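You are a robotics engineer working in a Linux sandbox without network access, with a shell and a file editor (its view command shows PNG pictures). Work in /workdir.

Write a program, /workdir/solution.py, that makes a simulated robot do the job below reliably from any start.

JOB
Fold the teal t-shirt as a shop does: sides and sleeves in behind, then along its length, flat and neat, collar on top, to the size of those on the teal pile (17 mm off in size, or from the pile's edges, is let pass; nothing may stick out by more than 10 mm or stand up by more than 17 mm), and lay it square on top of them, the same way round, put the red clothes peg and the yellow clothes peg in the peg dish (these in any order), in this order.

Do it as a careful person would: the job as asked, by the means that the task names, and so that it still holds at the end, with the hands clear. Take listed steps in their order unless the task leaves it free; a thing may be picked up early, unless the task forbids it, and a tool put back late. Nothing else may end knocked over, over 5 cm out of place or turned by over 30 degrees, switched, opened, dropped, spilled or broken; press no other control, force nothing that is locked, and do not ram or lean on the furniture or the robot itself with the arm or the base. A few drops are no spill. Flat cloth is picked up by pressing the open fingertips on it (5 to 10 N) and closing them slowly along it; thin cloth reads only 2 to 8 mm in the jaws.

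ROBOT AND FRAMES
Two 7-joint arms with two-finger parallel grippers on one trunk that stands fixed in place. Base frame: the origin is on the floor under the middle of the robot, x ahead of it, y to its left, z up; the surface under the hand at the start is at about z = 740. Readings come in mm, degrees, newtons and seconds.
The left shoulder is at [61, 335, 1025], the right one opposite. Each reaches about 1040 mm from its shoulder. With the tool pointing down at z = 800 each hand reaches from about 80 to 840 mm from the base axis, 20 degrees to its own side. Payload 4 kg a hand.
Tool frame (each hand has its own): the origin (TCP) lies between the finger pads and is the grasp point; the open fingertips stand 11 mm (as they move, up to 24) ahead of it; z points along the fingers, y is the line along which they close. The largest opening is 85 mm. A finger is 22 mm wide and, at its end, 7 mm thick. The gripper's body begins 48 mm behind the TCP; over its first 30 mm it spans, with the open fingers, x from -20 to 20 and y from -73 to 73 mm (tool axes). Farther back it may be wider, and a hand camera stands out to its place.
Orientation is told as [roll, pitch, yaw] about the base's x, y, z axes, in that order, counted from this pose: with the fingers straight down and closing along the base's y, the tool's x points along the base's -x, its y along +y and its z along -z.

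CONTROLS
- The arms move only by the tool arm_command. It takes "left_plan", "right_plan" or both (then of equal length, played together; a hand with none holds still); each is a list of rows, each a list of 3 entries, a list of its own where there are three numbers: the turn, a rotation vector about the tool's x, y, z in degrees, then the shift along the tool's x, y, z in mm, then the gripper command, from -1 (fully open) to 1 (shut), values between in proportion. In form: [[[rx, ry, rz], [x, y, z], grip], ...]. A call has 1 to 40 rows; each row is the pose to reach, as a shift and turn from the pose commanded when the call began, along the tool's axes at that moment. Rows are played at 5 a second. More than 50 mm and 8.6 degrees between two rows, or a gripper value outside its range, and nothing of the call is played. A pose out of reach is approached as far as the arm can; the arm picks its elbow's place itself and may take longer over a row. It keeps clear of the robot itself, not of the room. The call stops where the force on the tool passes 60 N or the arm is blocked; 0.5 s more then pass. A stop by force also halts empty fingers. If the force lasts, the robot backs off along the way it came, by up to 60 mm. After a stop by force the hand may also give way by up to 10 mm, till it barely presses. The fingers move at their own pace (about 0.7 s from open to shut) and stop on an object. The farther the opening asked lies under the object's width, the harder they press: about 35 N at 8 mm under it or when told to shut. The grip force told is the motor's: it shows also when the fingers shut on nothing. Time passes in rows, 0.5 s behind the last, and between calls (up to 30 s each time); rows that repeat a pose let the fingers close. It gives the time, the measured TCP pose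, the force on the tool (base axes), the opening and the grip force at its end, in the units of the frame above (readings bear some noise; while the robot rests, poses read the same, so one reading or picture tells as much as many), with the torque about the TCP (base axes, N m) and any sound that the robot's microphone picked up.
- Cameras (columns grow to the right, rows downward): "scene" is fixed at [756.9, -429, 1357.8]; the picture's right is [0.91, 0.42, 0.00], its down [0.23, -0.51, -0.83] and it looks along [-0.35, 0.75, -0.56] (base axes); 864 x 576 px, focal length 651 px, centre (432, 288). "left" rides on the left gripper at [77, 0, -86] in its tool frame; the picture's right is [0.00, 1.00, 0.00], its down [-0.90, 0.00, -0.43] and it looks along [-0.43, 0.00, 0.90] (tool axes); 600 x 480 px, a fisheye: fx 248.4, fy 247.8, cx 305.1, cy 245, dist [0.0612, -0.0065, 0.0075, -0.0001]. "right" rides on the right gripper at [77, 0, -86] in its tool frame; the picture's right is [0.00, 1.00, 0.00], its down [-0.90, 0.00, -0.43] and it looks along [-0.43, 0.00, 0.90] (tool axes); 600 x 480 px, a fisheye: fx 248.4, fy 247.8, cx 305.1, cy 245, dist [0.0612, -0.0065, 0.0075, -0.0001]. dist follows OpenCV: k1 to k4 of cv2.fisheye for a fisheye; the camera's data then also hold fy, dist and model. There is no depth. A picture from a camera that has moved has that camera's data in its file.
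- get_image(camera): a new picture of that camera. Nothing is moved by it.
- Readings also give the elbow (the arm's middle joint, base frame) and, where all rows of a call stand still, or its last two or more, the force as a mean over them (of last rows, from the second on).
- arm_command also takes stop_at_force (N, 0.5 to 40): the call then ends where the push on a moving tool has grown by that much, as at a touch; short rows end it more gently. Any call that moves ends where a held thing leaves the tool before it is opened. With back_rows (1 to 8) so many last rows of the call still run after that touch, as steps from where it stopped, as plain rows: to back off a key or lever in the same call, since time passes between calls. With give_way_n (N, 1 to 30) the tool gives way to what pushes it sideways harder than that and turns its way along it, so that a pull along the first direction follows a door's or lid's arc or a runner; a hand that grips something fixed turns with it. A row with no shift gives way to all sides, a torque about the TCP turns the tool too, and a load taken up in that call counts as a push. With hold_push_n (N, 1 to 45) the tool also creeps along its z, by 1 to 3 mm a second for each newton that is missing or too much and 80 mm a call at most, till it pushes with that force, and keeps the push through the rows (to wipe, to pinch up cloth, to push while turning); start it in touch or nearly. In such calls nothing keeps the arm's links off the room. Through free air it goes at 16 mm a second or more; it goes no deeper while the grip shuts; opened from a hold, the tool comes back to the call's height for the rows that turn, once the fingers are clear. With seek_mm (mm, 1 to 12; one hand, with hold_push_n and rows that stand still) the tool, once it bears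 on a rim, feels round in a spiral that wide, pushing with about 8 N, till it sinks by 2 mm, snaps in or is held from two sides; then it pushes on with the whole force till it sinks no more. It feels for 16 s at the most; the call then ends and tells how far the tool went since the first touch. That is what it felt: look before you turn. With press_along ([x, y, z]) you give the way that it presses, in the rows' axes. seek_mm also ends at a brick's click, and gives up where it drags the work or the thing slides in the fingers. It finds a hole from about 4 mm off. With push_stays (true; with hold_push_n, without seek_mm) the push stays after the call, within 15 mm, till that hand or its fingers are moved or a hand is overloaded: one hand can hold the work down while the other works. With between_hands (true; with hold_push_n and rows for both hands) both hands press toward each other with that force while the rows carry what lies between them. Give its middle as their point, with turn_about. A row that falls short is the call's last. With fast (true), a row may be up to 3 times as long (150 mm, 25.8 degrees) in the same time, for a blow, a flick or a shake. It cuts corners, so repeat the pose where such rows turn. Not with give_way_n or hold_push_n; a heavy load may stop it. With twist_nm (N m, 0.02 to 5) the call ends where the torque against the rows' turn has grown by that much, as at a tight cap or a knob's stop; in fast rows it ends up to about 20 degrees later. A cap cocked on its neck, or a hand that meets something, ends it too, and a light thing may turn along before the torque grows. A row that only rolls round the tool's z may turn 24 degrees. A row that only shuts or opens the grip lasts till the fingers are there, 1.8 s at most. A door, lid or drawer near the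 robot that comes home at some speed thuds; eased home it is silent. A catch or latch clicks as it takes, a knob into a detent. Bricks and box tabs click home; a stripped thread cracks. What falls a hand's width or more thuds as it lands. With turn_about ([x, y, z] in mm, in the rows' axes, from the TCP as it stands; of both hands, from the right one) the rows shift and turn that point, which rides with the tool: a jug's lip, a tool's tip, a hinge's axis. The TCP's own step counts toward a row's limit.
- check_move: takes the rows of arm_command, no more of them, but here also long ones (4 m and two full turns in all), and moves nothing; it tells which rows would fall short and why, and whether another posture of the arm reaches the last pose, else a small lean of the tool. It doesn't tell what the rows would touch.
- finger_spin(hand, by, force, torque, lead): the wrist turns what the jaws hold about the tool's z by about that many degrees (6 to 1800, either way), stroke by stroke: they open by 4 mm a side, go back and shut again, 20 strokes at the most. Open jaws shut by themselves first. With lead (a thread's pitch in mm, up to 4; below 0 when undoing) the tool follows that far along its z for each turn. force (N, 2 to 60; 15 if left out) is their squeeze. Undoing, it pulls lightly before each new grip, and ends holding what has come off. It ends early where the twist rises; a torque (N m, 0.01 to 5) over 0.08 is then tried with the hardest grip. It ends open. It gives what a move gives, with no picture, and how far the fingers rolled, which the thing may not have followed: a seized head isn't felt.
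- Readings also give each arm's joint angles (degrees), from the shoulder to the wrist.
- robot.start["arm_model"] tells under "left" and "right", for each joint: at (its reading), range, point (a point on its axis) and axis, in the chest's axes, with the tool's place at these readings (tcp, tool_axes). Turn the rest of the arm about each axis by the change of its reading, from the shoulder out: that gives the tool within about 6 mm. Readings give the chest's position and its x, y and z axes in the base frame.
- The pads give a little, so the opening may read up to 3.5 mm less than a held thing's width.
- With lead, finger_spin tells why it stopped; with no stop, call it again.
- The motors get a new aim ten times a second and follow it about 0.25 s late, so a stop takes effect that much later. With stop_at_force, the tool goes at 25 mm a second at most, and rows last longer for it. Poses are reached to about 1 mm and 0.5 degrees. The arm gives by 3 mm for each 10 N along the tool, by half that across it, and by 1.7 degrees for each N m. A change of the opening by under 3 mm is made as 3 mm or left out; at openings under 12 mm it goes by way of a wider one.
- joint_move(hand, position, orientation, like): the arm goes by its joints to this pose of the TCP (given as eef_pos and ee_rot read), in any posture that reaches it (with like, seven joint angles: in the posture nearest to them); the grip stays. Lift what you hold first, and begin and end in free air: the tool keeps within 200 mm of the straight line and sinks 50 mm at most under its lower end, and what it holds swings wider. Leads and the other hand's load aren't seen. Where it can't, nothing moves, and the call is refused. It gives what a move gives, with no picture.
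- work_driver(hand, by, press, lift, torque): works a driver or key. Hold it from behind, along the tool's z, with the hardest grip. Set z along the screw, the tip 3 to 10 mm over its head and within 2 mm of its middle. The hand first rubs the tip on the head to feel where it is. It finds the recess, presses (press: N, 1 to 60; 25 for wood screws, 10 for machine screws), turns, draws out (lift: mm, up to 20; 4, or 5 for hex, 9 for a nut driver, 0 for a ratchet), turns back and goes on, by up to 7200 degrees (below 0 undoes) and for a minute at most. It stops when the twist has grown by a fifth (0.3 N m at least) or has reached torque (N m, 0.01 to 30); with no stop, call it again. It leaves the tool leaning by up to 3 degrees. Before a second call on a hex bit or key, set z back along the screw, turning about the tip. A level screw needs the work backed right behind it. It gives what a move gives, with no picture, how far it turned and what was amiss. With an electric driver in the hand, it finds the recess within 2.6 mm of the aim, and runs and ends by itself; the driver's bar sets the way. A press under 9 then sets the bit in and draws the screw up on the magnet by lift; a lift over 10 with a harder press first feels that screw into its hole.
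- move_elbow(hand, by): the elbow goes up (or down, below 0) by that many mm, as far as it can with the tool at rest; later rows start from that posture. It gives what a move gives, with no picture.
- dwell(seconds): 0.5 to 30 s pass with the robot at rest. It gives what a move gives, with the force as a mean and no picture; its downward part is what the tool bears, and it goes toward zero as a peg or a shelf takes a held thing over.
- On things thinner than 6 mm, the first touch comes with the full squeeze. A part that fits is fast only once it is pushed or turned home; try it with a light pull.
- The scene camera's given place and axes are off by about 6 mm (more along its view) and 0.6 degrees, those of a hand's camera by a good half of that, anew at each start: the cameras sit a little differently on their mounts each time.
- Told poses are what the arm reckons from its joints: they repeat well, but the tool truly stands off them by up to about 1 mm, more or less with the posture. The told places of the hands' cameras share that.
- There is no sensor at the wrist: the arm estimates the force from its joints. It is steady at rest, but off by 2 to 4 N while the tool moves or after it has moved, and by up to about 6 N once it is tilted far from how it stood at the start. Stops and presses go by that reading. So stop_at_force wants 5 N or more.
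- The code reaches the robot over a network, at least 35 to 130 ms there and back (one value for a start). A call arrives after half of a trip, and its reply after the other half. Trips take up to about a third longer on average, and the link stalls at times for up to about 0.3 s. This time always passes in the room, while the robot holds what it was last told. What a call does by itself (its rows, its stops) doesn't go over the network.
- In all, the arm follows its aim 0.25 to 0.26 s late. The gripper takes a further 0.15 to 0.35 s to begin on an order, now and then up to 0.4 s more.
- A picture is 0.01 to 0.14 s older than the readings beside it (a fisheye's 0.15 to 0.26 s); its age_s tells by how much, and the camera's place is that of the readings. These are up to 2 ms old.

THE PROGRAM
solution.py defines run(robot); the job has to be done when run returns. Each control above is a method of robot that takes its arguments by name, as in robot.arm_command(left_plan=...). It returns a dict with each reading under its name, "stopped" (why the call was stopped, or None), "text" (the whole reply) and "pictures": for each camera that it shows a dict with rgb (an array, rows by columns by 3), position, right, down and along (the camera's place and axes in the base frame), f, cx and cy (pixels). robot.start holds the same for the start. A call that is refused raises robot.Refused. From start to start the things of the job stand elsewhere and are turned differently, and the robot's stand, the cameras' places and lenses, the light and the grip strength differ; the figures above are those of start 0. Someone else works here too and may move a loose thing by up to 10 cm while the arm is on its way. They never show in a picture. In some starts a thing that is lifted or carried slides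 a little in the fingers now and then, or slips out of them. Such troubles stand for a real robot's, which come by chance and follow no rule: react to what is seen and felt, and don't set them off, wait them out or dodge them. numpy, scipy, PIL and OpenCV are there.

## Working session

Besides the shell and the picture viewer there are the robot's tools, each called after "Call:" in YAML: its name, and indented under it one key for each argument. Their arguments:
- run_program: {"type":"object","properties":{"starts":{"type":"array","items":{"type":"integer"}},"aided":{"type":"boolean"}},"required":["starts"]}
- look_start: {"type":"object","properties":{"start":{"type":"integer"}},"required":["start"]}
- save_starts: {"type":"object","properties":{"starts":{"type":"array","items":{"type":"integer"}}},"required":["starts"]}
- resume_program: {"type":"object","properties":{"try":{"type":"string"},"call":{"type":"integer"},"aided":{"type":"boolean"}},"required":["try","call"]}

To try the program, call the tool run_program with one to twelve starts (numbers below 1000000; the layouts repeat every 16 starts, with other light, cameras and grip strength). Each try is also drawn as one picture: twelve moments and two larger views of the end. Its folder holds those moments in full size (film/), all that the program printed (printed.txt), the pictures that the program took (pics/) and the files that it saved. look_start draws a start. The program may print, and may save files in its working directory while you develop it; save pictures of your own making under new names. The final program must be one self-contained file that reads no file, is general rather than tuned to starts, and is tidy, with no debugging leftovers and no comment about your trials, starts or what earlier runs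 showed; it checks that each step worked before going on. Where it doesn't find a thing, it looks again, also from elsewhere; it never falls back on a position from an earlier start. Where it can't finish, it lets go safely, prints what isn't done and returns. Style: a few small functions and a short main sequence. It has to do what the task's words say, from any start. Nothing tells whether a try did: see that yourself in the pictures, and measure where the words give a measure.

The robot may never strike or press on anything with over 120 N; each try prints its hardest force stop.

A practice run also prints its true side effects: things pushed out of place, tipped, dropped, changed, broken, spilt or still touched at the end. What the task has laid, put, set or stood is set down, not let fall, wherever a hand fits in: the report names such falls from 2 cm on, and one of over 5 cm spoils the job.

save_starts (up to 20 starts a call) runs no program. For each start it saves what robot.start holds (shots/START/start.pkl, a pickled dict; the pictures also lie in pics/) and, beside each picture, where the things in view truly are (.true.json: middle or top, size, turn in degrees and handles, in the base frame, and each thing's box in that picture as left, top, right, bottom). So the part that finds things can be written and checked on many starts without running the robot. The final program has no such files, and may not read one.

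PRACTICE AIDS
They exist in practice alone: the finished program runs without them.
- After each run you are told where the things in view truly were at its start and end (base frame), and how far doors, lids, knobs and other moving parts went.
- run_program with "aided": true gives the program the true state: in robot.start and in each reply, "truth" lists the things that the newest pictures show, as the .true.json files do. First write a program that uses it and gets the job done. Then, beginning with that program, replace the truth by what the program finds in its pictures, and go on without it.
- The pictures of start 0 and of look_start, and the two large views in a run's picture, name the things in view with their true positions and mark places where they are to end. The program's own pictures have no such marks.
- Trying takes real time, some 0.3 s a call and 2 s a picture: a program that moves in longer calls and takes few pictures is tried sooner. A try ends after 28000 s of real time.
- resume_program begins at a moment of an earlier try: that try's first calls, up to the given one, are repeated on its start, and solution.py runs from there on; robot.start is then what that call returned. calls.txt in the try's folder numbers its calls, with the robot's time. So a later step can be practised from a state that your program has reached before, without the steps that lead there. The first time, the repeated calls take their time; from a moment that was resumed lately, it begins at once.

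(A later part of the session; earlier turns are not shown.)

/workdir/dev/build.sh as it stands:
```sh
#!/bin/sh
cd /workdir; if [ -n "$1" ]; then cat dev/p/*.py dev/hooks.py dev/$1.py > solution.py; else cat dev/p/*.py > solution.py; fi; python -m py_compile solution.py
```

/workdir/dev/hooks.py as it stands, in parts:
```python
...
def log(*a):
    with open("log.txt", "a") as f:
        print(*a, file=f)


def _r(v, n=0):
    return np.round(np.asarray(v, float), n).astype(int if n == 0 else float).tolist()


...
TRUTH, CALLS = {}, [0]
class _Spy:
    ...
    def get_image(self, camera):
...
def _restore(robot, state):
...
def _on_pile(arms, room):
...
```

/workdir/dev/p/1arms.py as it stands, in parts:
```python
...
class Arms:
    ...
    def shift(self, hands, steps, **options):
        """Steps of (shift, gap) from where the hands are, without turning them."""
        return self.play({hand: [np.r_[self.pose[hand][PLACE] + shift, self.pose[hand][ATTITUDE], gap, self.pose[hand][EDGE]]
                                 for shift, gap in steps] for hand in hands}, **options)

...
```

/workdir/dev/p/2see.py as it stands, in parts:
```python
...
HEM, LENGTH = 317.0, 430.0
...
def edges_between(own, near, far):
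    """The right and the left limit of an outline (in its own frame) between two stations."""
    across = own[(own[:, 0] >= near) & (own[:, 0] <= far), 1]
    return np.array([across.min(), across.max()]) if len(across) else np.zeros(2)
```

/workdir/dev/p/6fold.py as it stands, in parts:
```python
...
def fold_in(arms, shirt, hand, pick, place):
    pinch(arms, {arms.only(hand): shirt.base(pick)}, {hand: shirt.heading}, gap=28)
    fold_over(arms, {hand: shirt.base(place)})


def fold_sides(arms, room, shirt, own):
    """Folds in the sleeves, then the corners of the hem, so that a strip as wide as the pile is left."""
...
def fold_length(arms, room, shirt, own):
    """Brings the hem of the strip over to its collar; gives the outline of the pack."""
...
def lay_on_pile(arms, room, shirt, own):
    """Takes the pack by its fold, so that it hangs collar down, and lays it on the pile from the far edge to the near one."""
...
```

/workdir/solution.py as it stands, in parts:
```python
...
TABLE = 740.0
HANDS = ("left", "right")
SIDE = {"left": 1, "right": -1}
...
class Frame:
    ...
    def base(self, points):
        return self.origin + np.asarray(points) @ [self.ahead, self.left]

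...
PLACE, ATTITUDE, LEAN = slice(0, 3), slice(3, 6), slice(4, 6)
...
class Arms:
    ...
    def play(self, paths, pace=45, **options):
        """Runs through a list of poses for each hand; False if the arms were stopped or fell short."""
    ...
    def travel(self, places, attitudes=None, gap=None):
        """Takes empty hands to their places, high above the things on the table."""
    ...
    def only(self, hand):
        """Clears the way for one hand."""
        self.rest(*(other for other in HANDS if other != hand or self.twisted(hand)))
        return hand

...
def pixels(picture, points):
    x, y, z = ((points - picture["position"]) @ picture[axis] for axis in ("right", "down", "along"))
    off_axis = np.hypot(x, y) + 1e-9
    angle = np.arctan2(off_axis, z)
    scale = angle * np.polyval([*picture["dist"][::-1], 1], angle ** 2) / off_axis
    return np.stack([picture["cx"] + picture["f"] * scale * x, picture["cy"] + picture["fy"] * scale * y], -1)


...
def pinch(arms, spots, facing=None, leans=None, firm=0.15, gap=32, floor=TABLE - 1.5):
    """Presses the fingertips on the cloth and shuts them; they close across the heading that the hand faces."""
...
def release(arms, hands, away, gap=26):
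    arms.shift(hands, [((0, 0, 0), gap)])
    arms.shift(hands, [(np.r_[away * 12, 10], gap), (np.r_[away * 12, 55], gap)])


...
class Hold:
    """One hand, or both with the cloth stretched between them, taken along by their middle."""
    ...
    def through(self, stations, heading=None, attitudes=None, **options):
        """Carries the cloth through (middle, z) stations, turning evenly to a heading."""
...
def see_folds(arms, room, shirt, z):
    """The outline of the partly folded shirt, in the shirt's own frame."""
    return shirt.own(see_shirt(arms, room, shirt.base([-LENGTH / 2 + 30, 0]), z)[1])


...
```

View /workdir/pics/m.png

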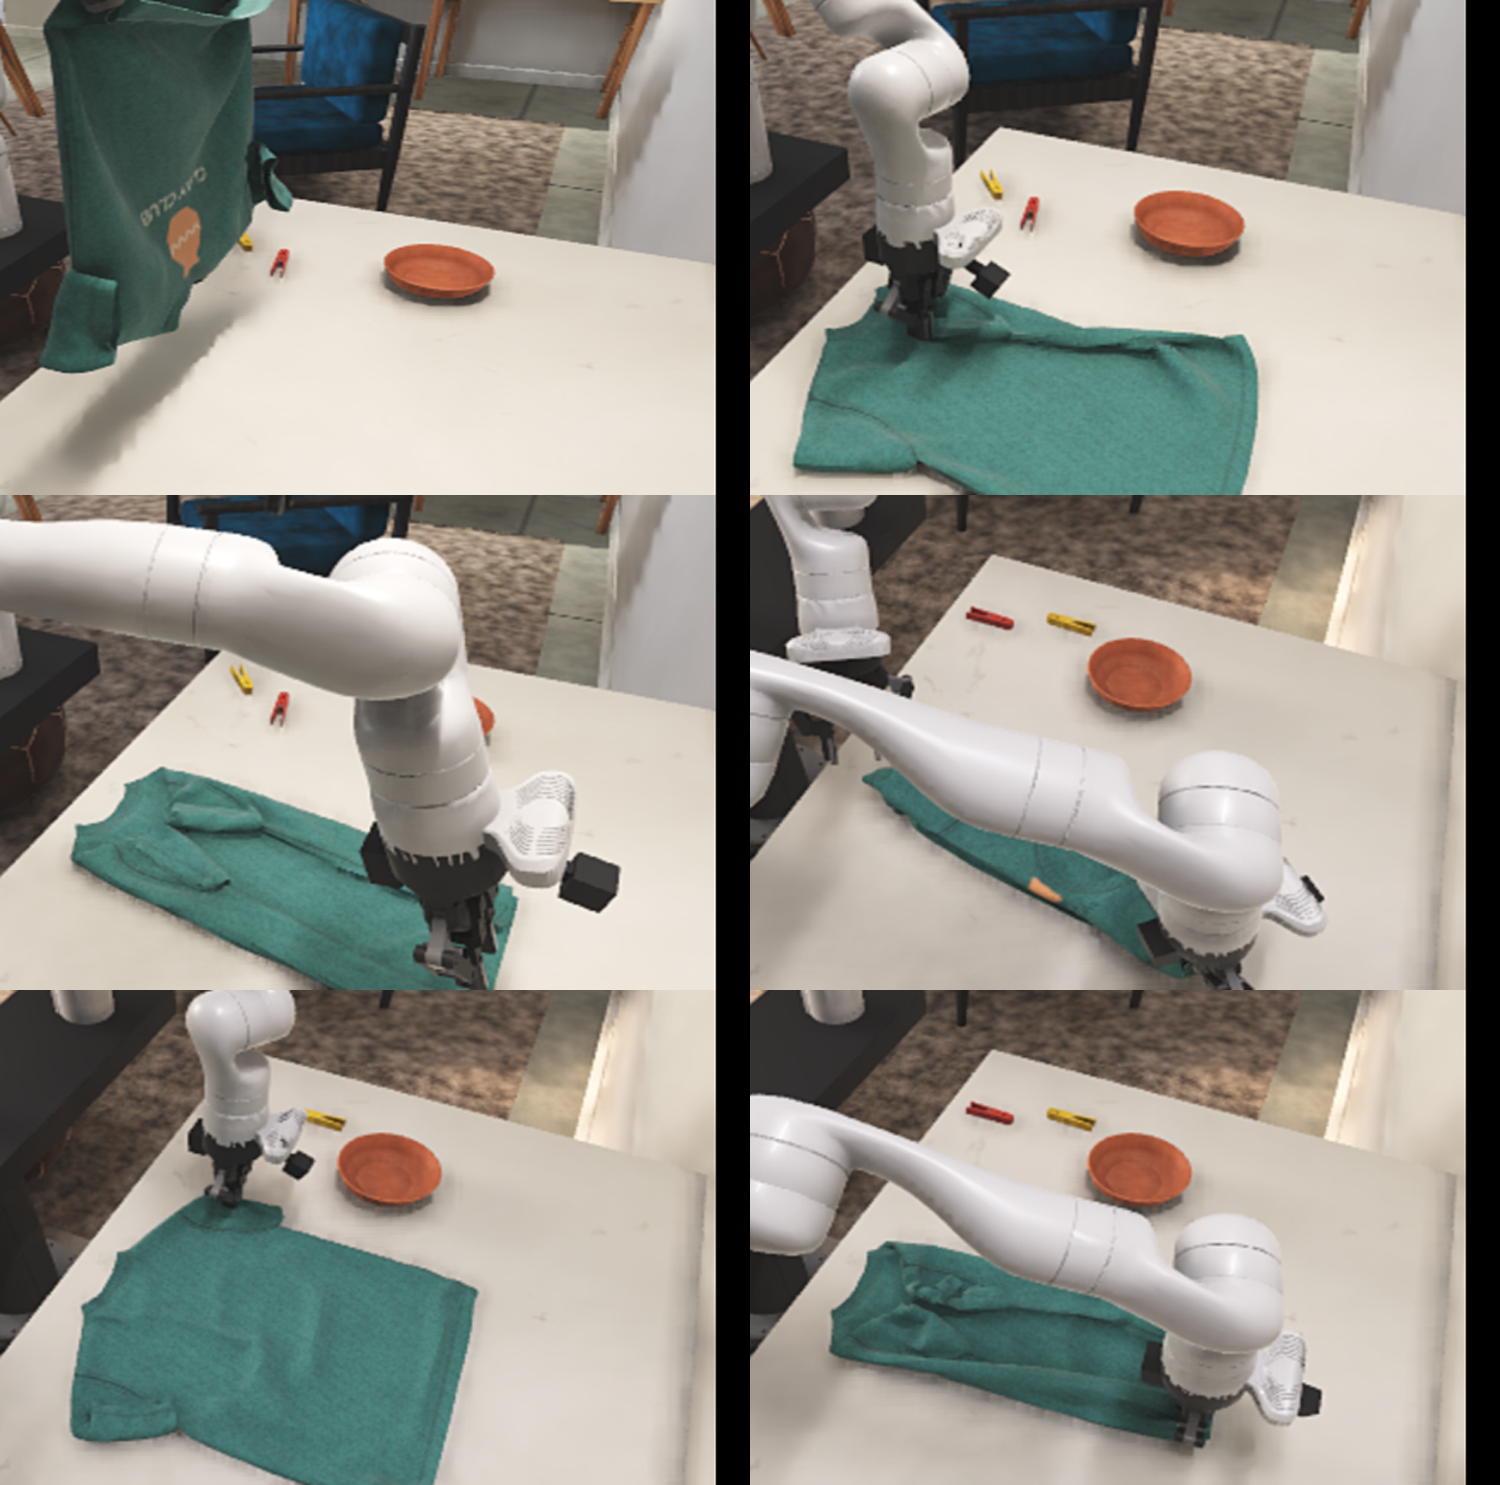

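```bash
cd /workdir && cat > dev/mk.py <<'E'
import sys,pickle,subprocess
# mk.py eNN state.pkl : build solution.py with the state embedded
import numpy as np
state=open(sys.argv[2],'rb').read()
subprocess.run(['sh','/workdir/dev/build.sh',sys.argv[1]])
open('/workdir/solution.py','a').write('\nimport pickle as _p\nSTATE=_p.loads(%r)\n'%state)
E
cat >> dev/hooks.py <<'E'

def _top(arms, label):
    arms.robot.get_image(camera="scene")
    log("## top", label, TRUTH.get("raw", {}).get("top_z"), "centre", TRUTH.get("raw", {}).get("centre"), "call", CALLS[0])

def _side_view(arms, frame, label, off=210):
    hand = arms.only("left")
    spot, att = frame.base([0, off]), np.r_[90 + frame.heading, -68 * frame.left]
    arms.travel({hand: np.r_[spot, 900]}, {hand: att}, 85)
    arms.play({hand: [np.r_[spot, 775, att, 85, 0]]})
    pic = arms.robot.get_image(camera=hand)["pictures"][hand]
    a, z = np.meshgrid(np.arange(150, -150, -0.4) * -1, np.arange(880, 760, -0.4))
    pts = np.concatenate([frame.base(np.stack([-a, 0 * a], -1)), z[..., None]], -1)
    im = cv2.remap(pic["rgb"], pixels(pic, pts).astype(np.float32), None, cv2.INTER_CUBIC)[..., ::-1].copy()
    for h in (802, 820, 840):
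        im[int((880 - h) / 0.4), ::6] = (0, 0, 255)
    cv2.imwrite("side_%s.png" % label, im)
    log("## side", label, TRUTH.get("raw", {}).get("top_z"), "centre", TRUTH.get("raw", {}).get("centre"), "call", CALLS[0])
    arms.play({hand: [np.r_[spot, 900, att, 85, 0]]})
E
cat > dev/e20.py <<'E'

def shake_out_sleeves(arms, room, shirt, own):
    spots = {}
    for hand in HANDS:
        b = 140 * SIDE[hand]
        spots[hand] = shirt.base([own[np.abs(own[:, 1] - b) < 4, 0].min() + 15, b])
    pinch(arms, spots, {hand: shirt.heading - 90 * SIDE[hand] for hand in HANDS}, firm=1, gap=28)
    hold = Hold(arms)
    start = hold.centre
    arc = [(start + shirt.ahead * 200 * (1 - np.cos(t)), TABLE + 6 + 190 * np.sin(t)) for t in np.radians([0, 15, 30, 50, 70, 88])]
    att = {hand: arms.pose[hand][ATTITUDE].copy() for hand in HANDS}
    hold.through(arc[1:], attitudes=att)
    _top(arms, "lifted")
    hold.through(arc[-2::-1], attitudes=att, pace=30)
    release(arms, HANDS, -shirt.ahead, 26)

def run(robot):
    arms, room, (shirt, own) = _restore(robot, STATE)
    shake_out_sleeves(arms, room, shirt, own)
    own = see_folds(arms, room, shirt, TABLE + 4)
    _top(arms, "shaken")
    log("## end", arms.reading["clock"], _time.strftime("%H:%M"))
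E
python dev/mk.py e20 runs/028_start0/state_073_fold_sides.pkl; sed -n 70,76p runs/028_start0/calls.txt | cut -c1-120
```

```text
70 191.0 s arm_command
71 195.2 s arm_command
72 198.8 s arm_command
73 198.8 s get_image
74 203.7 s arm_command
75 206.5 s arm_command
76 214.1 s arm_command
```

Call:
resume_program:
  try: "028_start0"
  call: 73
  aided: true

```text
start 0: the program ran to its end; ended at 228 s after 11 calls; force stops 0; side effects: none; picture: runs/029_start0/film.png
truly, at the start (base frame, mm): teal t-shirt middle [601.0, -22.0, 766.0], its own corners (two of the hem, then the upper outer ends) [[615.0, -34.0, 741.0], [604.0, 31.0, 741.0], [597.0, 73.0, 745.0], [636.0, -114.0, 741.0]], the middle of its top edge [642.0, 86.0, 741.0], 24% lying open; clothes peg middle [497.0, 387.0, 747.0], turned -79.0 degrees; dish top [694.0, 419.0, 747.0], turned -52.0 degrees; clothes peg middle [419.0, 441.0, 747.0], turned 128.0 degrees
truly, at the end (base frame, mm): teal t-shirt middle [582.0, 91.0, 745.0], its own corners (two of the hem, then the upper outer ends) [[799.0, 231.0, 748.0], [794.0, -76.0, 742.0], [459.0, -140.0, 745.0], [486.0, 311.0, 753.0]], the middle of its top edge [392.0, 102.0, 742.0], 92% lying open; clothes peg middle [497.0, 387.0, 747.0], turned -79.0 degrees; dish top [694.0, 419.0, 747.0], turned -52.0 degrees; clothes peg middle [419.0, 441.0, 747.0], turned 128.0 degrees; peg dish middle [694.0, 419.0, 761.0], turned -52.0 degrees
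```

```bash
cd /workdir; grep -E "^##" runs/029_start0/log.txt | cut -c1-220; ls runs/029_start0/pics; cat > dev/sc.py <<'E'
import sys,glob,cv2,numpy as np
# sc.py run_dir [cols]: scene crops, overlays and side views of one run
d='/workdir/runs/'+sys.argv[1]; cols=int(sys.argv[2]) if len(sys.argv)>2 else 3; W=1680//cols; H=W*3//4
ims=[]
for f in sorted(glob.glob(d+'/pics/*_scene.png'))[1:]:
    im=cv2.imread(f); ims.append(cv2.resize(im[216:576,260:740],(W,H),interpolation=cv2.INTER_CUBIC))
for f in sorted(glob.glob(d+'/dbg_*.png')):
    im=cv2.imread(f); n=im.shape[0]; c=n//5 if n>420 else 0; im=cv2.resize(im[c:n-c,c:n-c],(H,H),interpolation=cv2.INTER_CUBIC); ims.append(cv2.copyMakeBorder(im,0,0,0,W-H,0))
for f in sorted(glob.glob(d+'/side_*.png')):
    im=cv2.imread(f); im=cv2.resize(im,(W,W*im.shape[0]//im.shape[1]),interpolation=cv2.INTER_AREA); ims.append(cv2.copyMakeBorder(im,0,H-im.shape[0],0,0,0))
while len(ims)%cols: ims.append(np.zeros((H,W,3),np.uint8))
cv2.imwrite('/workdir/pics/m.png',np.vstack([np.hstack(ims[i:i+cols]) for i in range(0,len(ims),cols)]))
E
python dev/sc.py 029_start0
```

```text
## top lifted 960.0 centre [664.0, 85.0, 819.0] call 4
## dbg 1 call 10
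## folds a [-434, -2] edges [[-99, 105], [-241, 220], [-156, 163], [-156, 161], [-155, 158], [-148, 158]]
##   true {'own_corners': [[-20, 156], [-7, -151], [-337, -236], [-338, 216]], 'neck': [-419, 2]} top 771.0
## top shaken 771.0 centre [582.0, 91.0, 745.0] call 11
## end 227.3 23:24
098_right.json
098_right.png
103_scene.json
103_scene.png
110_right.json
110_right.png
111_scene.json
111_scene.png
```

View /workdir/pics/m.png

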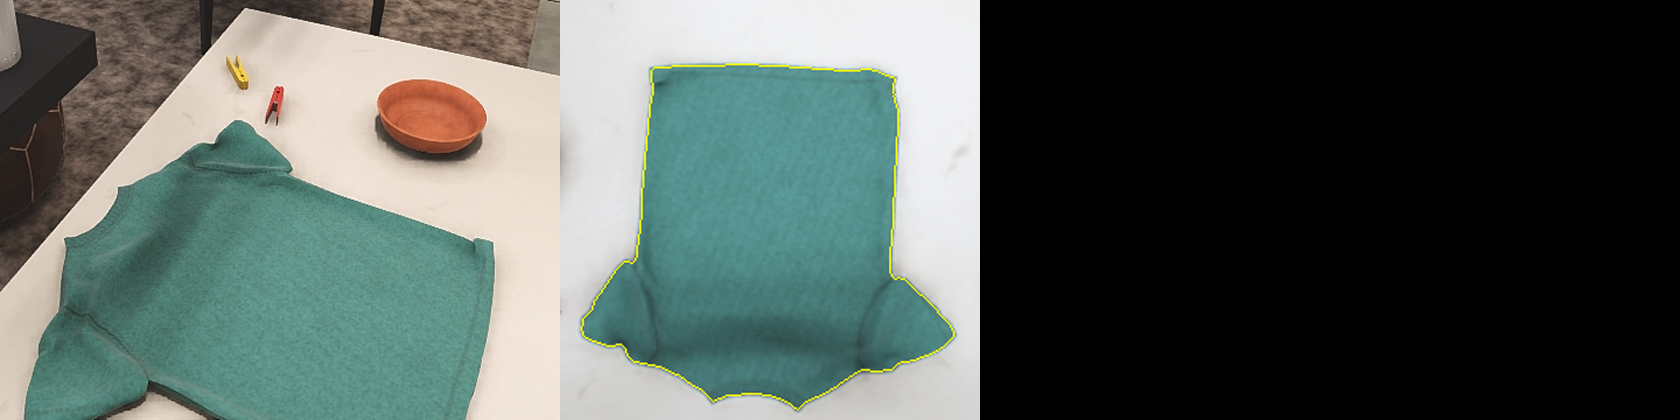

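```bash
cd /workdir && sed -i "s/'\/pics\/\*_scene.png'))\[1:\]/'\/pics\/*_scene.png'))/" dev/sc.py && python - <<'E'
import cv2,numpy as np,glob
a=cv2.imread('runs/029_start0/pics/103_scene.png')[120:576,250:750]
b=cv2.imread('runs/029_start0/pics/111_scene.png')[276:576,250:579]
r=lambda im:cv2.resize(im,(800,730),interpolation=cv2.INTER_CUBIC)
cv2.imwrite('pics/m.png',np.hstack([r(a),r(b)]))
print(glob.glob('runs/01[5-9]_start0/*.png')+glob.glob('runs/02[0-2]_start0/*.png'))
E
```

```text
['runs/015_start0/film.png', 'runs/017_start0/film.png', 'runs/019_start0/film.png', 'runs/018_start0/film.png', 'runs/016_start0/film.png', 'runs/020_start0/film.png', 'runs/021_start0/film.png', 'runs/022_start0/film.png']
```

View /workdir/pics/m.png

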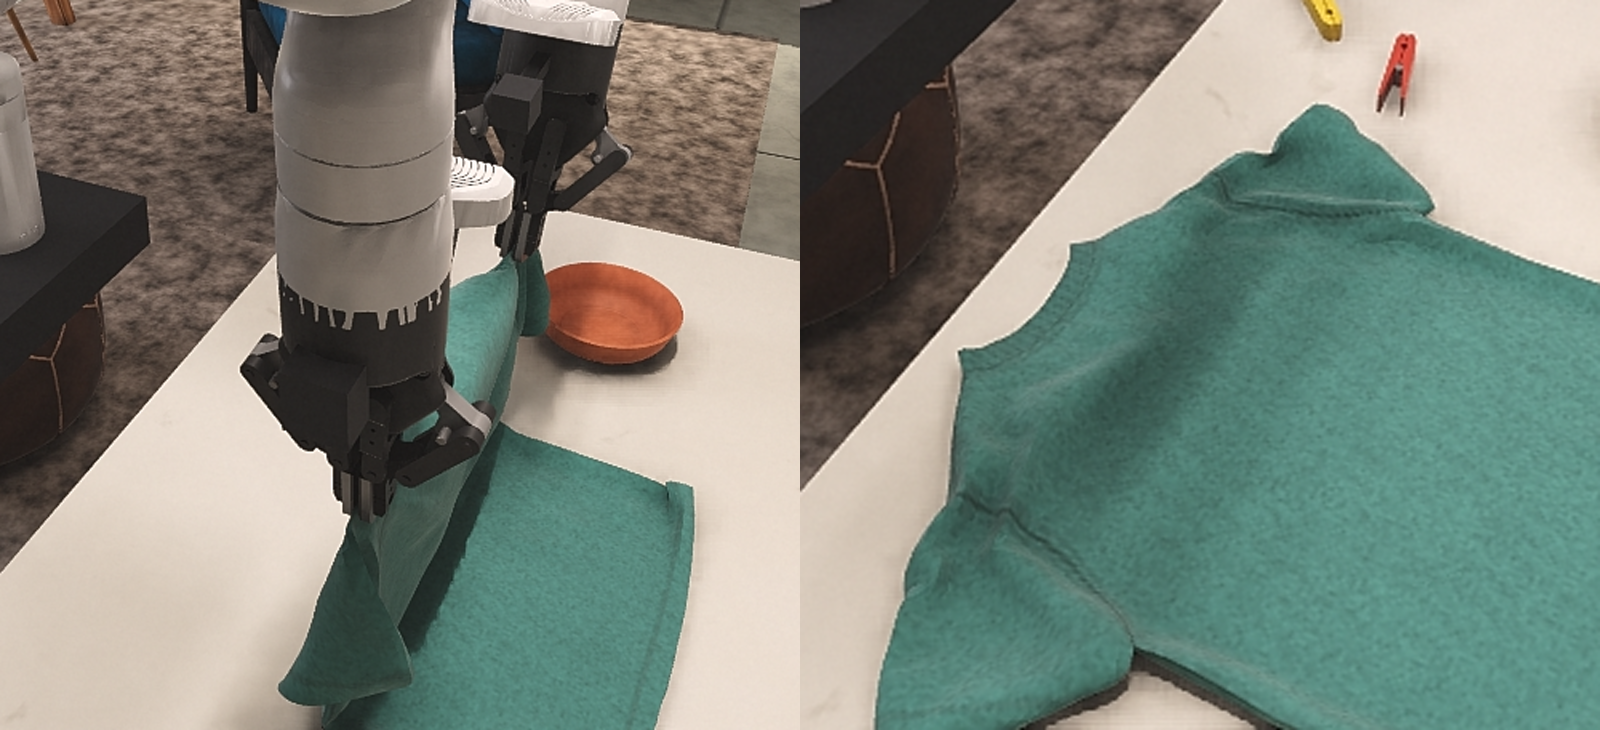

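```bash
cd /workdir && grep -hoE "own_corners': \[\[[^]]*\], \[[^]]*\], \[[^]]*\], \[[^]]*\]\]" runs/02[5-8]*/log.txt | python -c "
import sys,numpy as np
d=[]
for l in sys.stdin:
    c=np.array(eval(l.split(':')[1]))
    if c.shape[1]==3: d.append([np.linalg.norm(c[2]-c[3]),np.linalg.norm(c[0]-c[1]),max(np.linalg.norm(c[i]-c[j]) for i in (0,1) for j in (2,3))])
d=np.array(d); print(len(d)); print(np.sort(d,0)[-8:].round())
"; python - <<'E'
import cv2,numpy as np,glob,re
# widest flat shirts
best=[]
for f in glob.glob('/workdir/runs/02[5-8]*/dbg_*.png'):
    im=cv2.imread(f)
    m=((im[...,0]==0)&(im[...,1]==255)&(im[...,2]==255)).astype(np.uint8)
    if im.shape[0]!=440 or m.sum()<50: continue
    c=max(cv2.findContours(cv2.dilate(m,np.ones((5,5))),0,1)[0],key=cv2.contourArea)
    best.append((cv2.contourArea(c)*4,f))
best.sort(reverse=True)
ims=[]
for a,f in best[:8]:
    print(a,f); ims.append(cv2.resize(cv2.imread(f)[60:380,60:380],(440,440),interpolation=cv2.INTER_CUBIC))
cv2.imwrite('/workdir/pics/m.png',np.vstack([np.hstack(ims[:4]),np.hstack(ims[4:])]))
E
```

```text
278
[[466. 314. 504.]
 [466. 314. 505.]
 [468. 314. 506.]
 [469. 315. 508.]
 [469. 315. 508.]
 [470. 316. 511.]
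 [470. 320. 511.]
 [479. 320. 512.]]
152966.0 /workdir/runs/028_start14/dbg_09.png
151930.0 /workdir/runs/028_start14/dbg_10.png
151412.0 /workdir/runs/028_start14/dbg_06.png
147462.0 /workdir/runs/027_start7/dbg_09.png
145364.0 /workdir/runs/028_start11/dbg_05.png
145128.0 /workdir/runs/028_start11/dbg_06.png
143962.0 /workdir/runs/027_start5/dbg_07.png
141344.0 /workdir/runs/028_start9/dbg_06.png
```

View /workdir/pics/m.png

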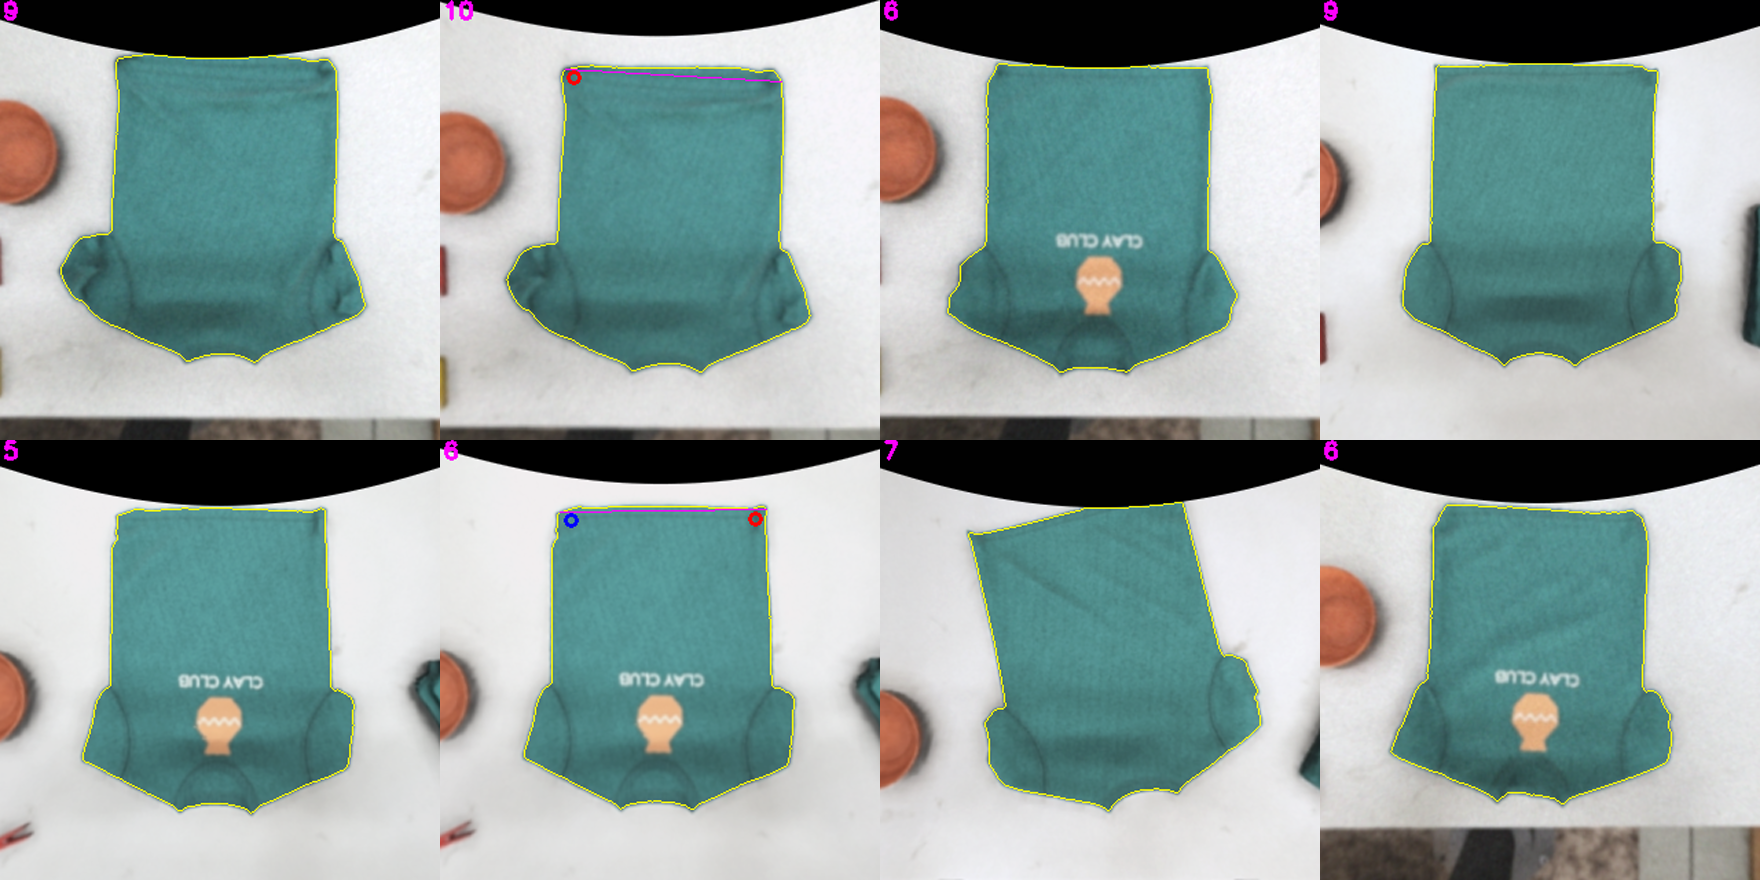

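```bash
cd /workdir && python - <<'E'
import cv2,numpy as np
ims=[]
for k,n in [(13,3),(11,3),(14,12),(11,11),(13,4),(1,13),(11,12),(4,5)]:
    im=cv2.resize(cv2.imread(f'/workdir/runs/028_start{k}/dbg_{n:02d}.png')[70:370,70:370],(450,450),interpolation=cv2.INTER_CUBIC)
    im=np.uint8(np.clip((im.astype(float)-30)*1.5,0,255)); cv2.line(im,(10,440),(85,440),(0,0,255),3)
    ims.append(im)
cv2.imwrite('/workdir/pics/m.png',np.vstack([np.hstack(ims[:4]),np.hstack(ims[4:])]))
E
```

```text
(no output)
```

View /workdir/pics/m.png

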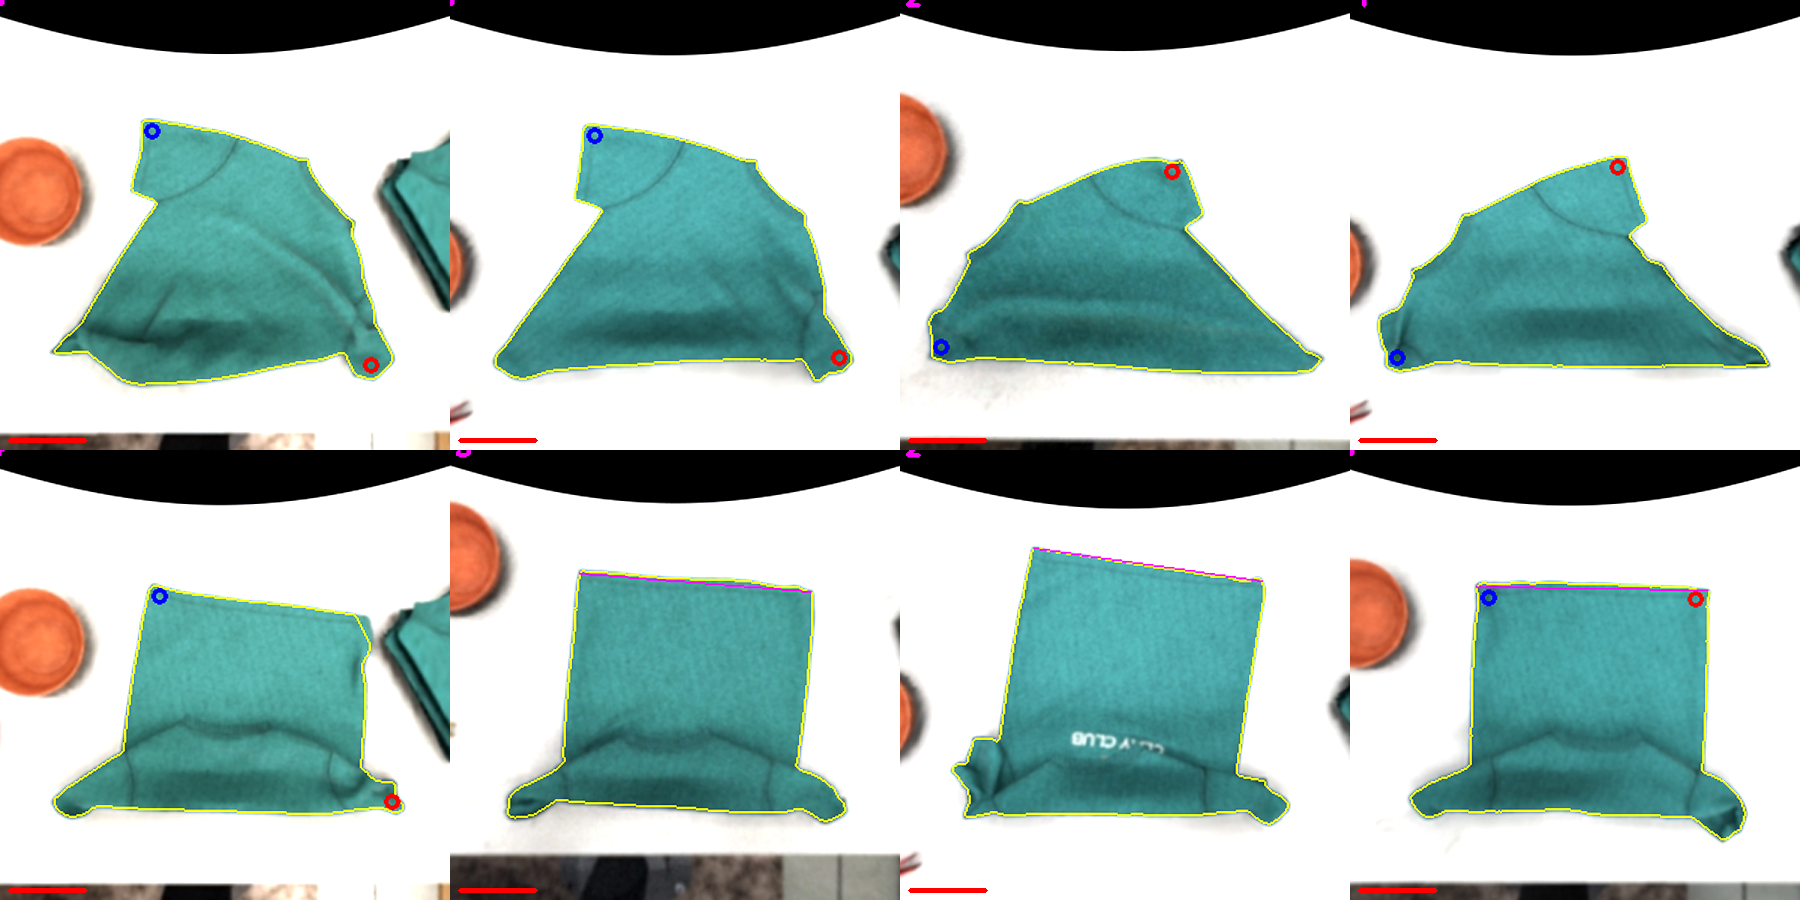

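```bash
cd /workdir && for k in 0 2 5 7; do echo "== $k"; grep -E "^## +(folds|true|on pile)" runs/027_start$k/log.txt | cut -c1-170; done
cat > dev/e20.py <<'E'

def pat(arms, frame, top, spots, force=15):
    hand = arms.only("right")
    att = np.r_[180 + frame.heading, 0, 0]
    for spot in spots:
        arms.travel({hand: np.r_[frame.base(spot), top + 80]}, {hand: att}, 30)
        arms.play({hand: [np.r_[frame.base(spot), top + z, att, 30, 0] for z in (45, 25, 8, 8, 25, 60)]})

def run(robot):
    arms, room, (shirt, own) = _restore(robot, STATE)
    room.pile = room.pile._replace(width=room.pile.width - 10)
    strip = fold_sides(arms, room, shirt, own)
    room.pile = room.pile._replace(width=room.pile.width + 10)
    _top(arms, "strip")
    pack = fold_length(arms, room, shirt, strip)
    _top(arms, "pack")
    lay_on_pile(arms, room, shirt, pack)
    _on_pile(arms, room)
    _side_view(arms, room.pile.frame, "1")
    pat(arms, room.pile.frame, 802, [(45, 30), (45, -30), (0, 30), (0, -30)])
    _side_view(arms, room.pile.frame, "2")
    log("## end", arms.reading["clock"], _time.strftime("%H:%M"))
E
python dev/mk.py e20 runs/028_start0/state_073_fold_sides.pkl
```

```text
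== 0
## folds a [-422, -1] edges [[-80, 84], [-87, 85], [-91, 83], [-100, 102], [-126, 136], [-127, 131]]
##   true {'own_corners': [[-36, 157], [-29, -142], [-338, -45], [-319, 63]], 'neck': [-410, -2]} top 775.0
## folds a [-422, 14] edges [[-82, 82], [-85, 84], [-77, 85], [-78, 89], [-76, 92], [-73, 96]]
##   true {'own_corners': [[-3, 38], [6, -16], [-334, -45], [-318, 63]], 'neck': [-409, -4]} top 774.0
## folds a [-422, -206] edges [[-88, 88], [-87, 91], [-89, 91], [-90, 92], [-93, 89], [-93, 87]]
##   true {'own_corners': [[-413, 28], [-422, -30], [-331, -46], [-312, 61]], 'neck': [-402, -6]} top 780.0
## on pile a [-136, 103] edges [[-87, 91], [-88, 92], [-94, 98], [-94, 98], [-83, 79]] print [-25, 6]
##   true {'corners': [[70, 95], [-122, 85], [-122, -83], [73, -83]], 'own_corners': [[72, 62], [69, -55], [11, -53], [-5, 65]], 'neck': [77, 5]} top 839.0
== 2
## folds a [-421, -2] edges [[-86, 80], [-88, 80], [-88, 81], [-99, 87], [-133, 117], [-124, 109]]
##   true {'own_corners': [[-38, 156], [-24, -156], [-322, -43], [-308, 37]], 'neck': [-415, -10]} top 776.0
## folds a [-418, 11] edges [[-84, 81], [-86, 81], [-86, 79], [-81, 83], [-77, 85], [-69, 89]]
##   true {'own_corners': [[6, 35], [1, -28], [-320, -44], [-305, 37]], 'neck': [-413, -11]} top 772.0
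## folds a [-408, -206] edges [[-85, 81], [-88, 80], [-90, 81], [-89, 81], [-88, 82], [-89, 83]]
##   true {'own_corners': [[-414, 24], [-410, -40], [-317, -44], [-304, 34]], 'neck': [-407, -10]} top 786.0
## on pile a [-127, 107] edges [[-83, 95], [-86, 94], [-91, 101], [-92, 97], [-86, 89]] print [-10, -2]
##   true {'corners': [[92, 86], [-113, 86], [-115, -75], [83, -91]], 'own_corners': [[56, 65], [61, -48], [-1, -43], [16, 35]], 'neck': [91, -13]} top 840.0
== 5
## folds a [-428, -4] edges [[-80, 82], [-83, 82], [-83, 82], [-92, 85], [-114, 125], [-124, 121]]
##   true {'own_corners': [[-39, 160], [-23, -142], [-305, -21], [-329, 48]], 'neck': [-415, -1]} top 785.0
## folds a [-420, 14] edges [[-75, 87], [-83, 82], [-86, 79], [-85, 77], [-80, 70], [-69, 80]]
##   true {'own_corners': [[8, 14], [2, -13], [-301, -21], [-321, 50]], 'neck': [-410, 6]} top 787.0
## folds a [-414, -202] edges [[-75, 85], [-79, 84], [-82, 82], [-86, 81], [-91, 81], [-92, 85]]
##   true {'own_corners': [[-401, 16], [-392, -15], [-300, -20], [-318, 52]], 'neck': [-408, 5]} top 785.0
## on pile a [-134, 107] edges [[-83, 93], [-93, 90], [-99, 92], [-85, 94], [-82, 76]] print [-9, 10]
##   true {'corners': [[83, 87], [-116, 87], [-113, -79], [87, -82]], 'own_corners': [[50, 44], [42, -65], [6, -29], [0, 56]], 'neck': [89, 15]} top 845.0
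== 7
## folds a [-432, 3] edges [[-82, 74], [-82, 80], [-84, 83], [-95, 89], [-133, 121], [-90, 114]]
##   true {'own_corners': [[-32, 153], [-42, -158], [-308, -33], [-337, 40]], 'neck': [-416, -2]} top 786.0
## folds a [-430, 15] edges [[-82, 75], [-82, 81], [-83, 83], [-85, 83], [-83, 81], [-85, 79]]
##   true {'own_corners': [[1, 26], [2, -26], [-306, -34], [-335, 40]], 'neck': [-416, -2]} top 787.0
## folds a [-421, -210] edges [[-83, 79], [-84, 78], [-86, 80], [-89, 81], [-90, 84], [-91, 87]]
##   true {'own_corners': [[-414, 23], [-413, -16], [-300, -36], [-328, 39]], 'neck': [-407, -2]} top 785.0
## on pile a [-132, 103] edges [[-86, 85], [-85, 89], [-89, 96], [-95, 96], [-82, 80]] print [-15, -3]
##   true {'corners': [[90, 67], [-122, 78], [-116, -80], [73, -90]], 'own_corners': [[61, 59], [63, -43], [-21, -43], [13, 41]], 'neck': [82, -12]} top 840.0
```

Call:
resume_program:
  try: "028_start0"
  call: 73
  aided: true

```text
start 0: the program ran to its end; ended at 389 s after 66 calls; force stops 0; side effects: none; picture: runs/030_start0/film.png
truly, at the start (base frame, mm): teal t-shirt middle [601.0, -22.0, 766.0], its own corners (two of the hem, then the upper outer ends) [[615.0, -34.0, 741.0], [604.0, 31.0, 741.0], [597.0, 73.0, 745.0], [636.0, -114.0, 741.0]], the middle of its top edge [642.0, 86.0, 741.0], 24% lying open; clothes peg middle [497.0, 387.0, 747.0], turned -79.0 degrees; dish top [694.0, 419.0, 747.0], turned -52.0 degrees; clothes peg middle [419.0, 441.0, 747.0], turned 128.0 degrees
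truly, at the end (base frame, mm): teal t-shirt middle [550.0, -314.0, 816.0], its own corners (two of the hem, then the upper outer ends) [[665.0, -307.0, 807.0], [612.0, -401.0, 804.0], [583.0, -354.0, 809.0], [602.0, -317.0, 815.0]], the middle of its top edge [659.0, -358.0, 804.0], 27% lying open; clothes peg middle [497.0, 387.0, 747.0], turned -79.0 degrees; clothes peg middle [419.0, 441.0, 747.0], turned 128.0 degrees; folded teal t-shirt middle [571.0, -325.0, 792.0], turned -113.0 degrees; folded teal t-shirt middle [576.0, -321.0, 771.0], turned -112.0 degrees; folded teal t-shirt middle [568.0, -323.0, 750.0], turned -115.0 degrees
```

```bash
cd /workdir; grep -E "^##" runs/030_start0/log.txt | grep -v dbg | cut -c1-200; python dev/sc.py 030_start0
```

```text
## fold_sides t=199 call 0 23:26
## folds a [-427, 10] edges [[-79, 85], [-86, 90], [-93, 91], [-101, 94], [-104, 129], [-127, 101]]
##   true {'own_corners': [[-38, 148], [-22, -131], [-348, -16], [-348, 14]], 'neck': [-410, 1]} top 783.0
## folds a [-427, 12] edges [[-79, 85], [-87, 90], [-87, 87], [-81, 86], [-70, 81], [-59, 75]]
##   true {'own_corners': [[-9, 17], [-22, -27], [-348, -17], [-347, 14]], 'neck': [-409, 3]} top 783.0
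## top strip 783.0 centre [595.0, 90.0, 748.0] call 29
## fold_length t=286 call 29 23:33
## folds a [-426, -206] edges [[-73, 83], [-79, 90], [-83, 92], [-86, 92], [-90, 94], [-96, 94]]
##   true {'own_corners': [[-415, 26], [-401, -61], [-339, -15], [-337, 15]], 'neck': [-400, 5]} top 783.0
## top pack 783.0 centre [510.0, 94.0, 754.0] call 38
## lay_on_pile t=314 call 38 23:35
## on pile a [-123, 103] edges [[-100, 98], [-89, 89], [-94, 92], [-87, 92], [-76, 85]] print [-9, 3]
##   true {'corners': [[93, 83], [-101, 91], [-97, -89], [85, -75]], 'own_corners': [[79, 51], [68, -53], [25, -23], [25, 18]], 'neck': [90, 3]} top 847.0
## side 1 847.0 centre [551.0, -314.0, 818.0] call 51
## side 2 845.0 centre [550.0, -314.0, 816.0] call 65
## end 388.8 23:39
```

View /workdir/pics/m.png

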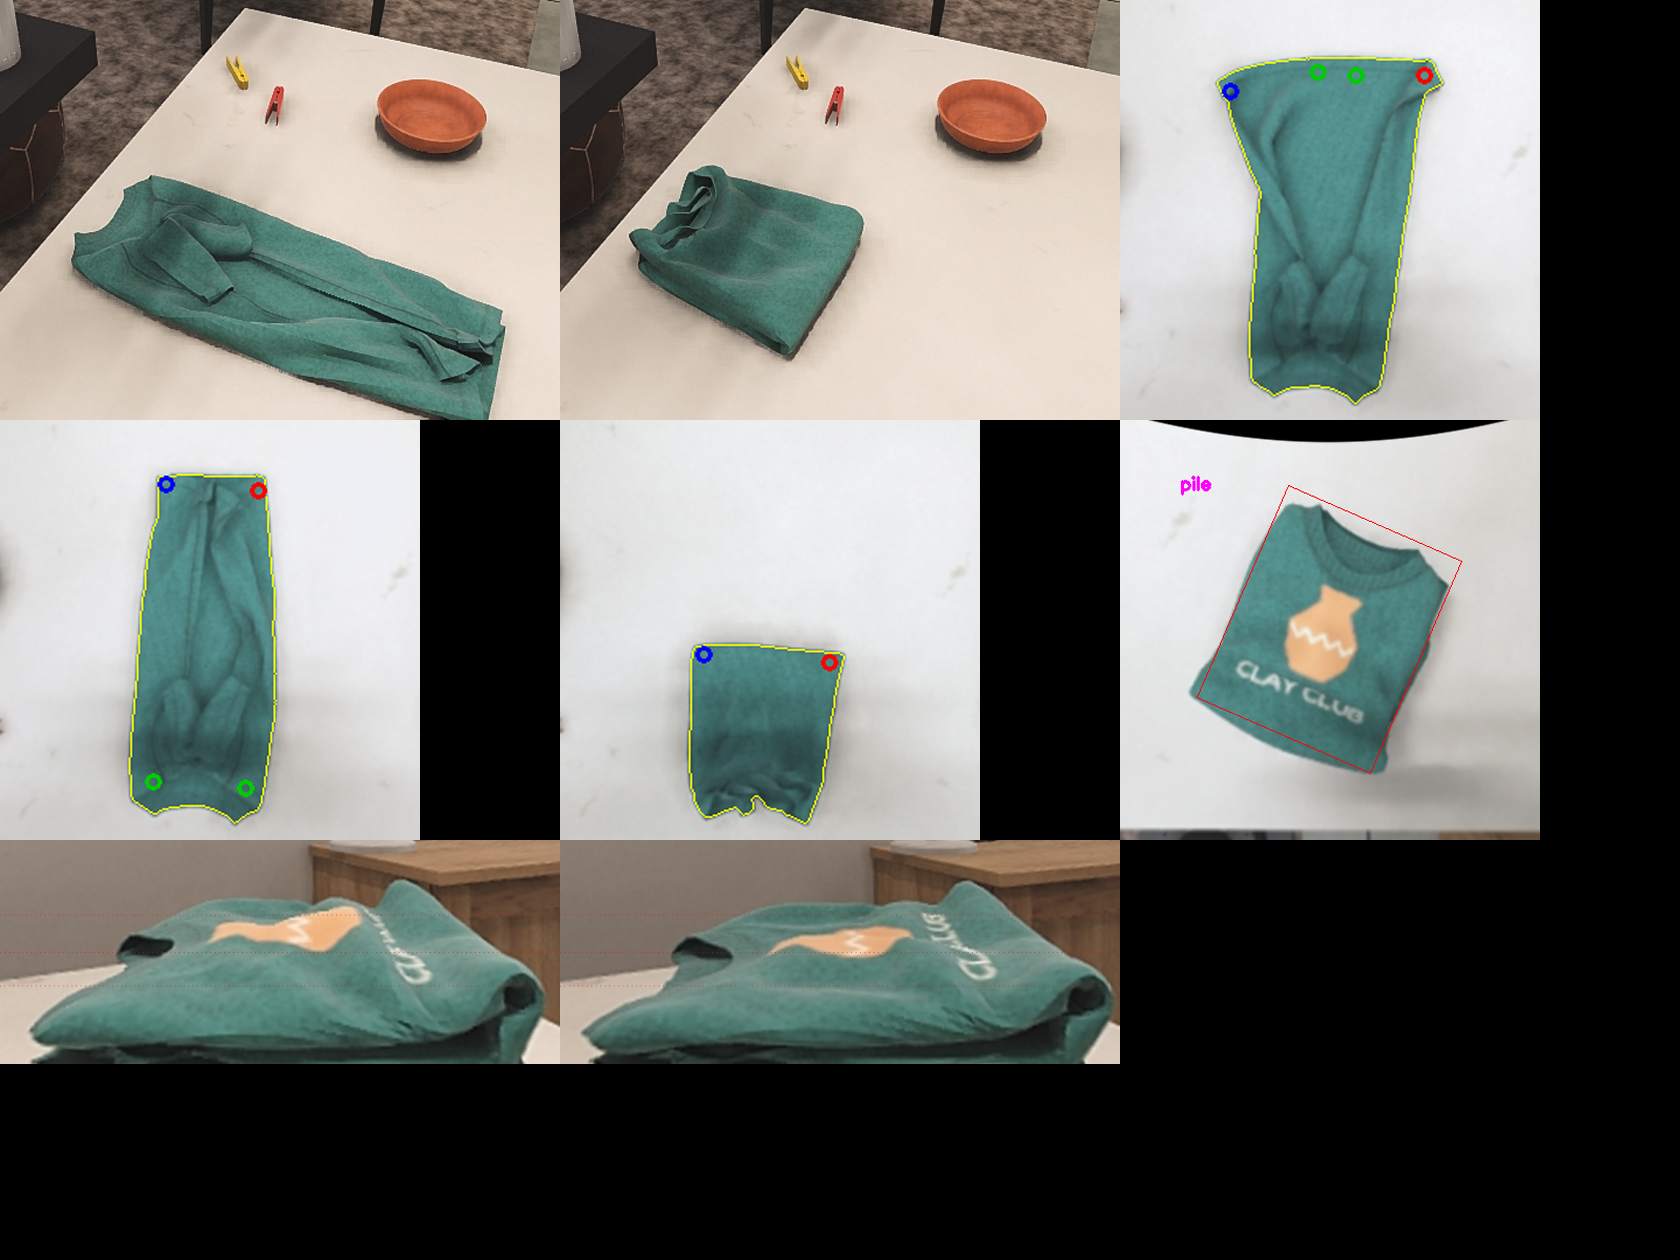

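```bash
cd /workdir && cat > dev/e20.py <<'E'

def pat(arms, frame, spots, high, gap=30):
    hand = arms.only("right")
    att = np.r_[180 + frame.heading, 0, 0]
    arms.travel({hand: np.r_[frame.base(spots[0]), high + 40]}, {hand: att}, gap)
    arms.play({hand: [np.r_[frame.base(spots[0]), high, att, gap, 0]]})
    arms.shift([hand], [((0, 0, -70), gap)], stop_at_force=10)
    low = arms.pose[hand][Z]
    log("## felt", low, arms.reading["right_force"])
    arms.play({hand: [np.r_[frame.base(spot), low + z, att, gap, 0] for spot in spots for z in (42, 42, 0, 0, 42)][4:]})

def fold_sides(arms, room, shirt, own):
    for hand in HANDS:
        side = SIDE[hand]
        corner = own[np.argmax(own @ [1, side])]
        fold_in(arms, shirt, hand, corner - [15, side * 12], (-15, side * (2 * 90 - (HEM / 2 - 12))))
    own = see_folds(arms, room, shirt, TABLE + 6)
    _top(arms, "hem corners")
    flat = STATE["args"][1]
    for hand in HANDS:
        side = SIDE[hand]
        picks = []
        for o in (own, flat):
            sleeve = o[o[:, 0] < -230]
            a = sleeve[side * sleeve[:, 1] > (side * sleeve[:, 1]).max() - 8, 0].mean()
            picks.append((a, side * edges_between(o, a - 6, a + 6)[int(side > 0)] - 15))
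        log("## picks", _r(picks))
        (a, b), (a0, b0) = picks
        fold_in(arms, shirt, hand, (a, side * b), (a0 - 8, side * (2 * 99 - b0)))
    return see_folds(arms, room, shirt, TABLE + 8)

def run(robot):
    arms, room, (shirt, own) = _restore(robot, STATE)
    strip = fold_sides(arms, room, shirt, own)
    _top(arms, "strip")
    pat(arms, shirt, [(-335, 0), (-305, 35), (-305, -35), (-275, 35), (-275, -35)], TABLE + 55)
    _top(arms, "strip patted")
    pack = fold_length(arms, room, shirt, strip)
    _top(arms, "pack")
    room.pile = room.pile._replace(top=802)
    lay_on_pile(arms, room, shirt, pack)
    _on_pile(arms, room)
    pat(arms, room.pile.frame, [(10, 0), (-30, 0), (-85, 0), (-85, 58), (-85, -58)], 802 + 55)
    _side_view(arms, room.pile.frame, "2")
    _on_pile(arms, room)
    log("## end", arms.reading["clock"], _time.strftime("%H:%M"))
E
python dev/mk.py e20 runs/028_start0/state_073_fold_sides.pkl
```

```text
(no output)
```

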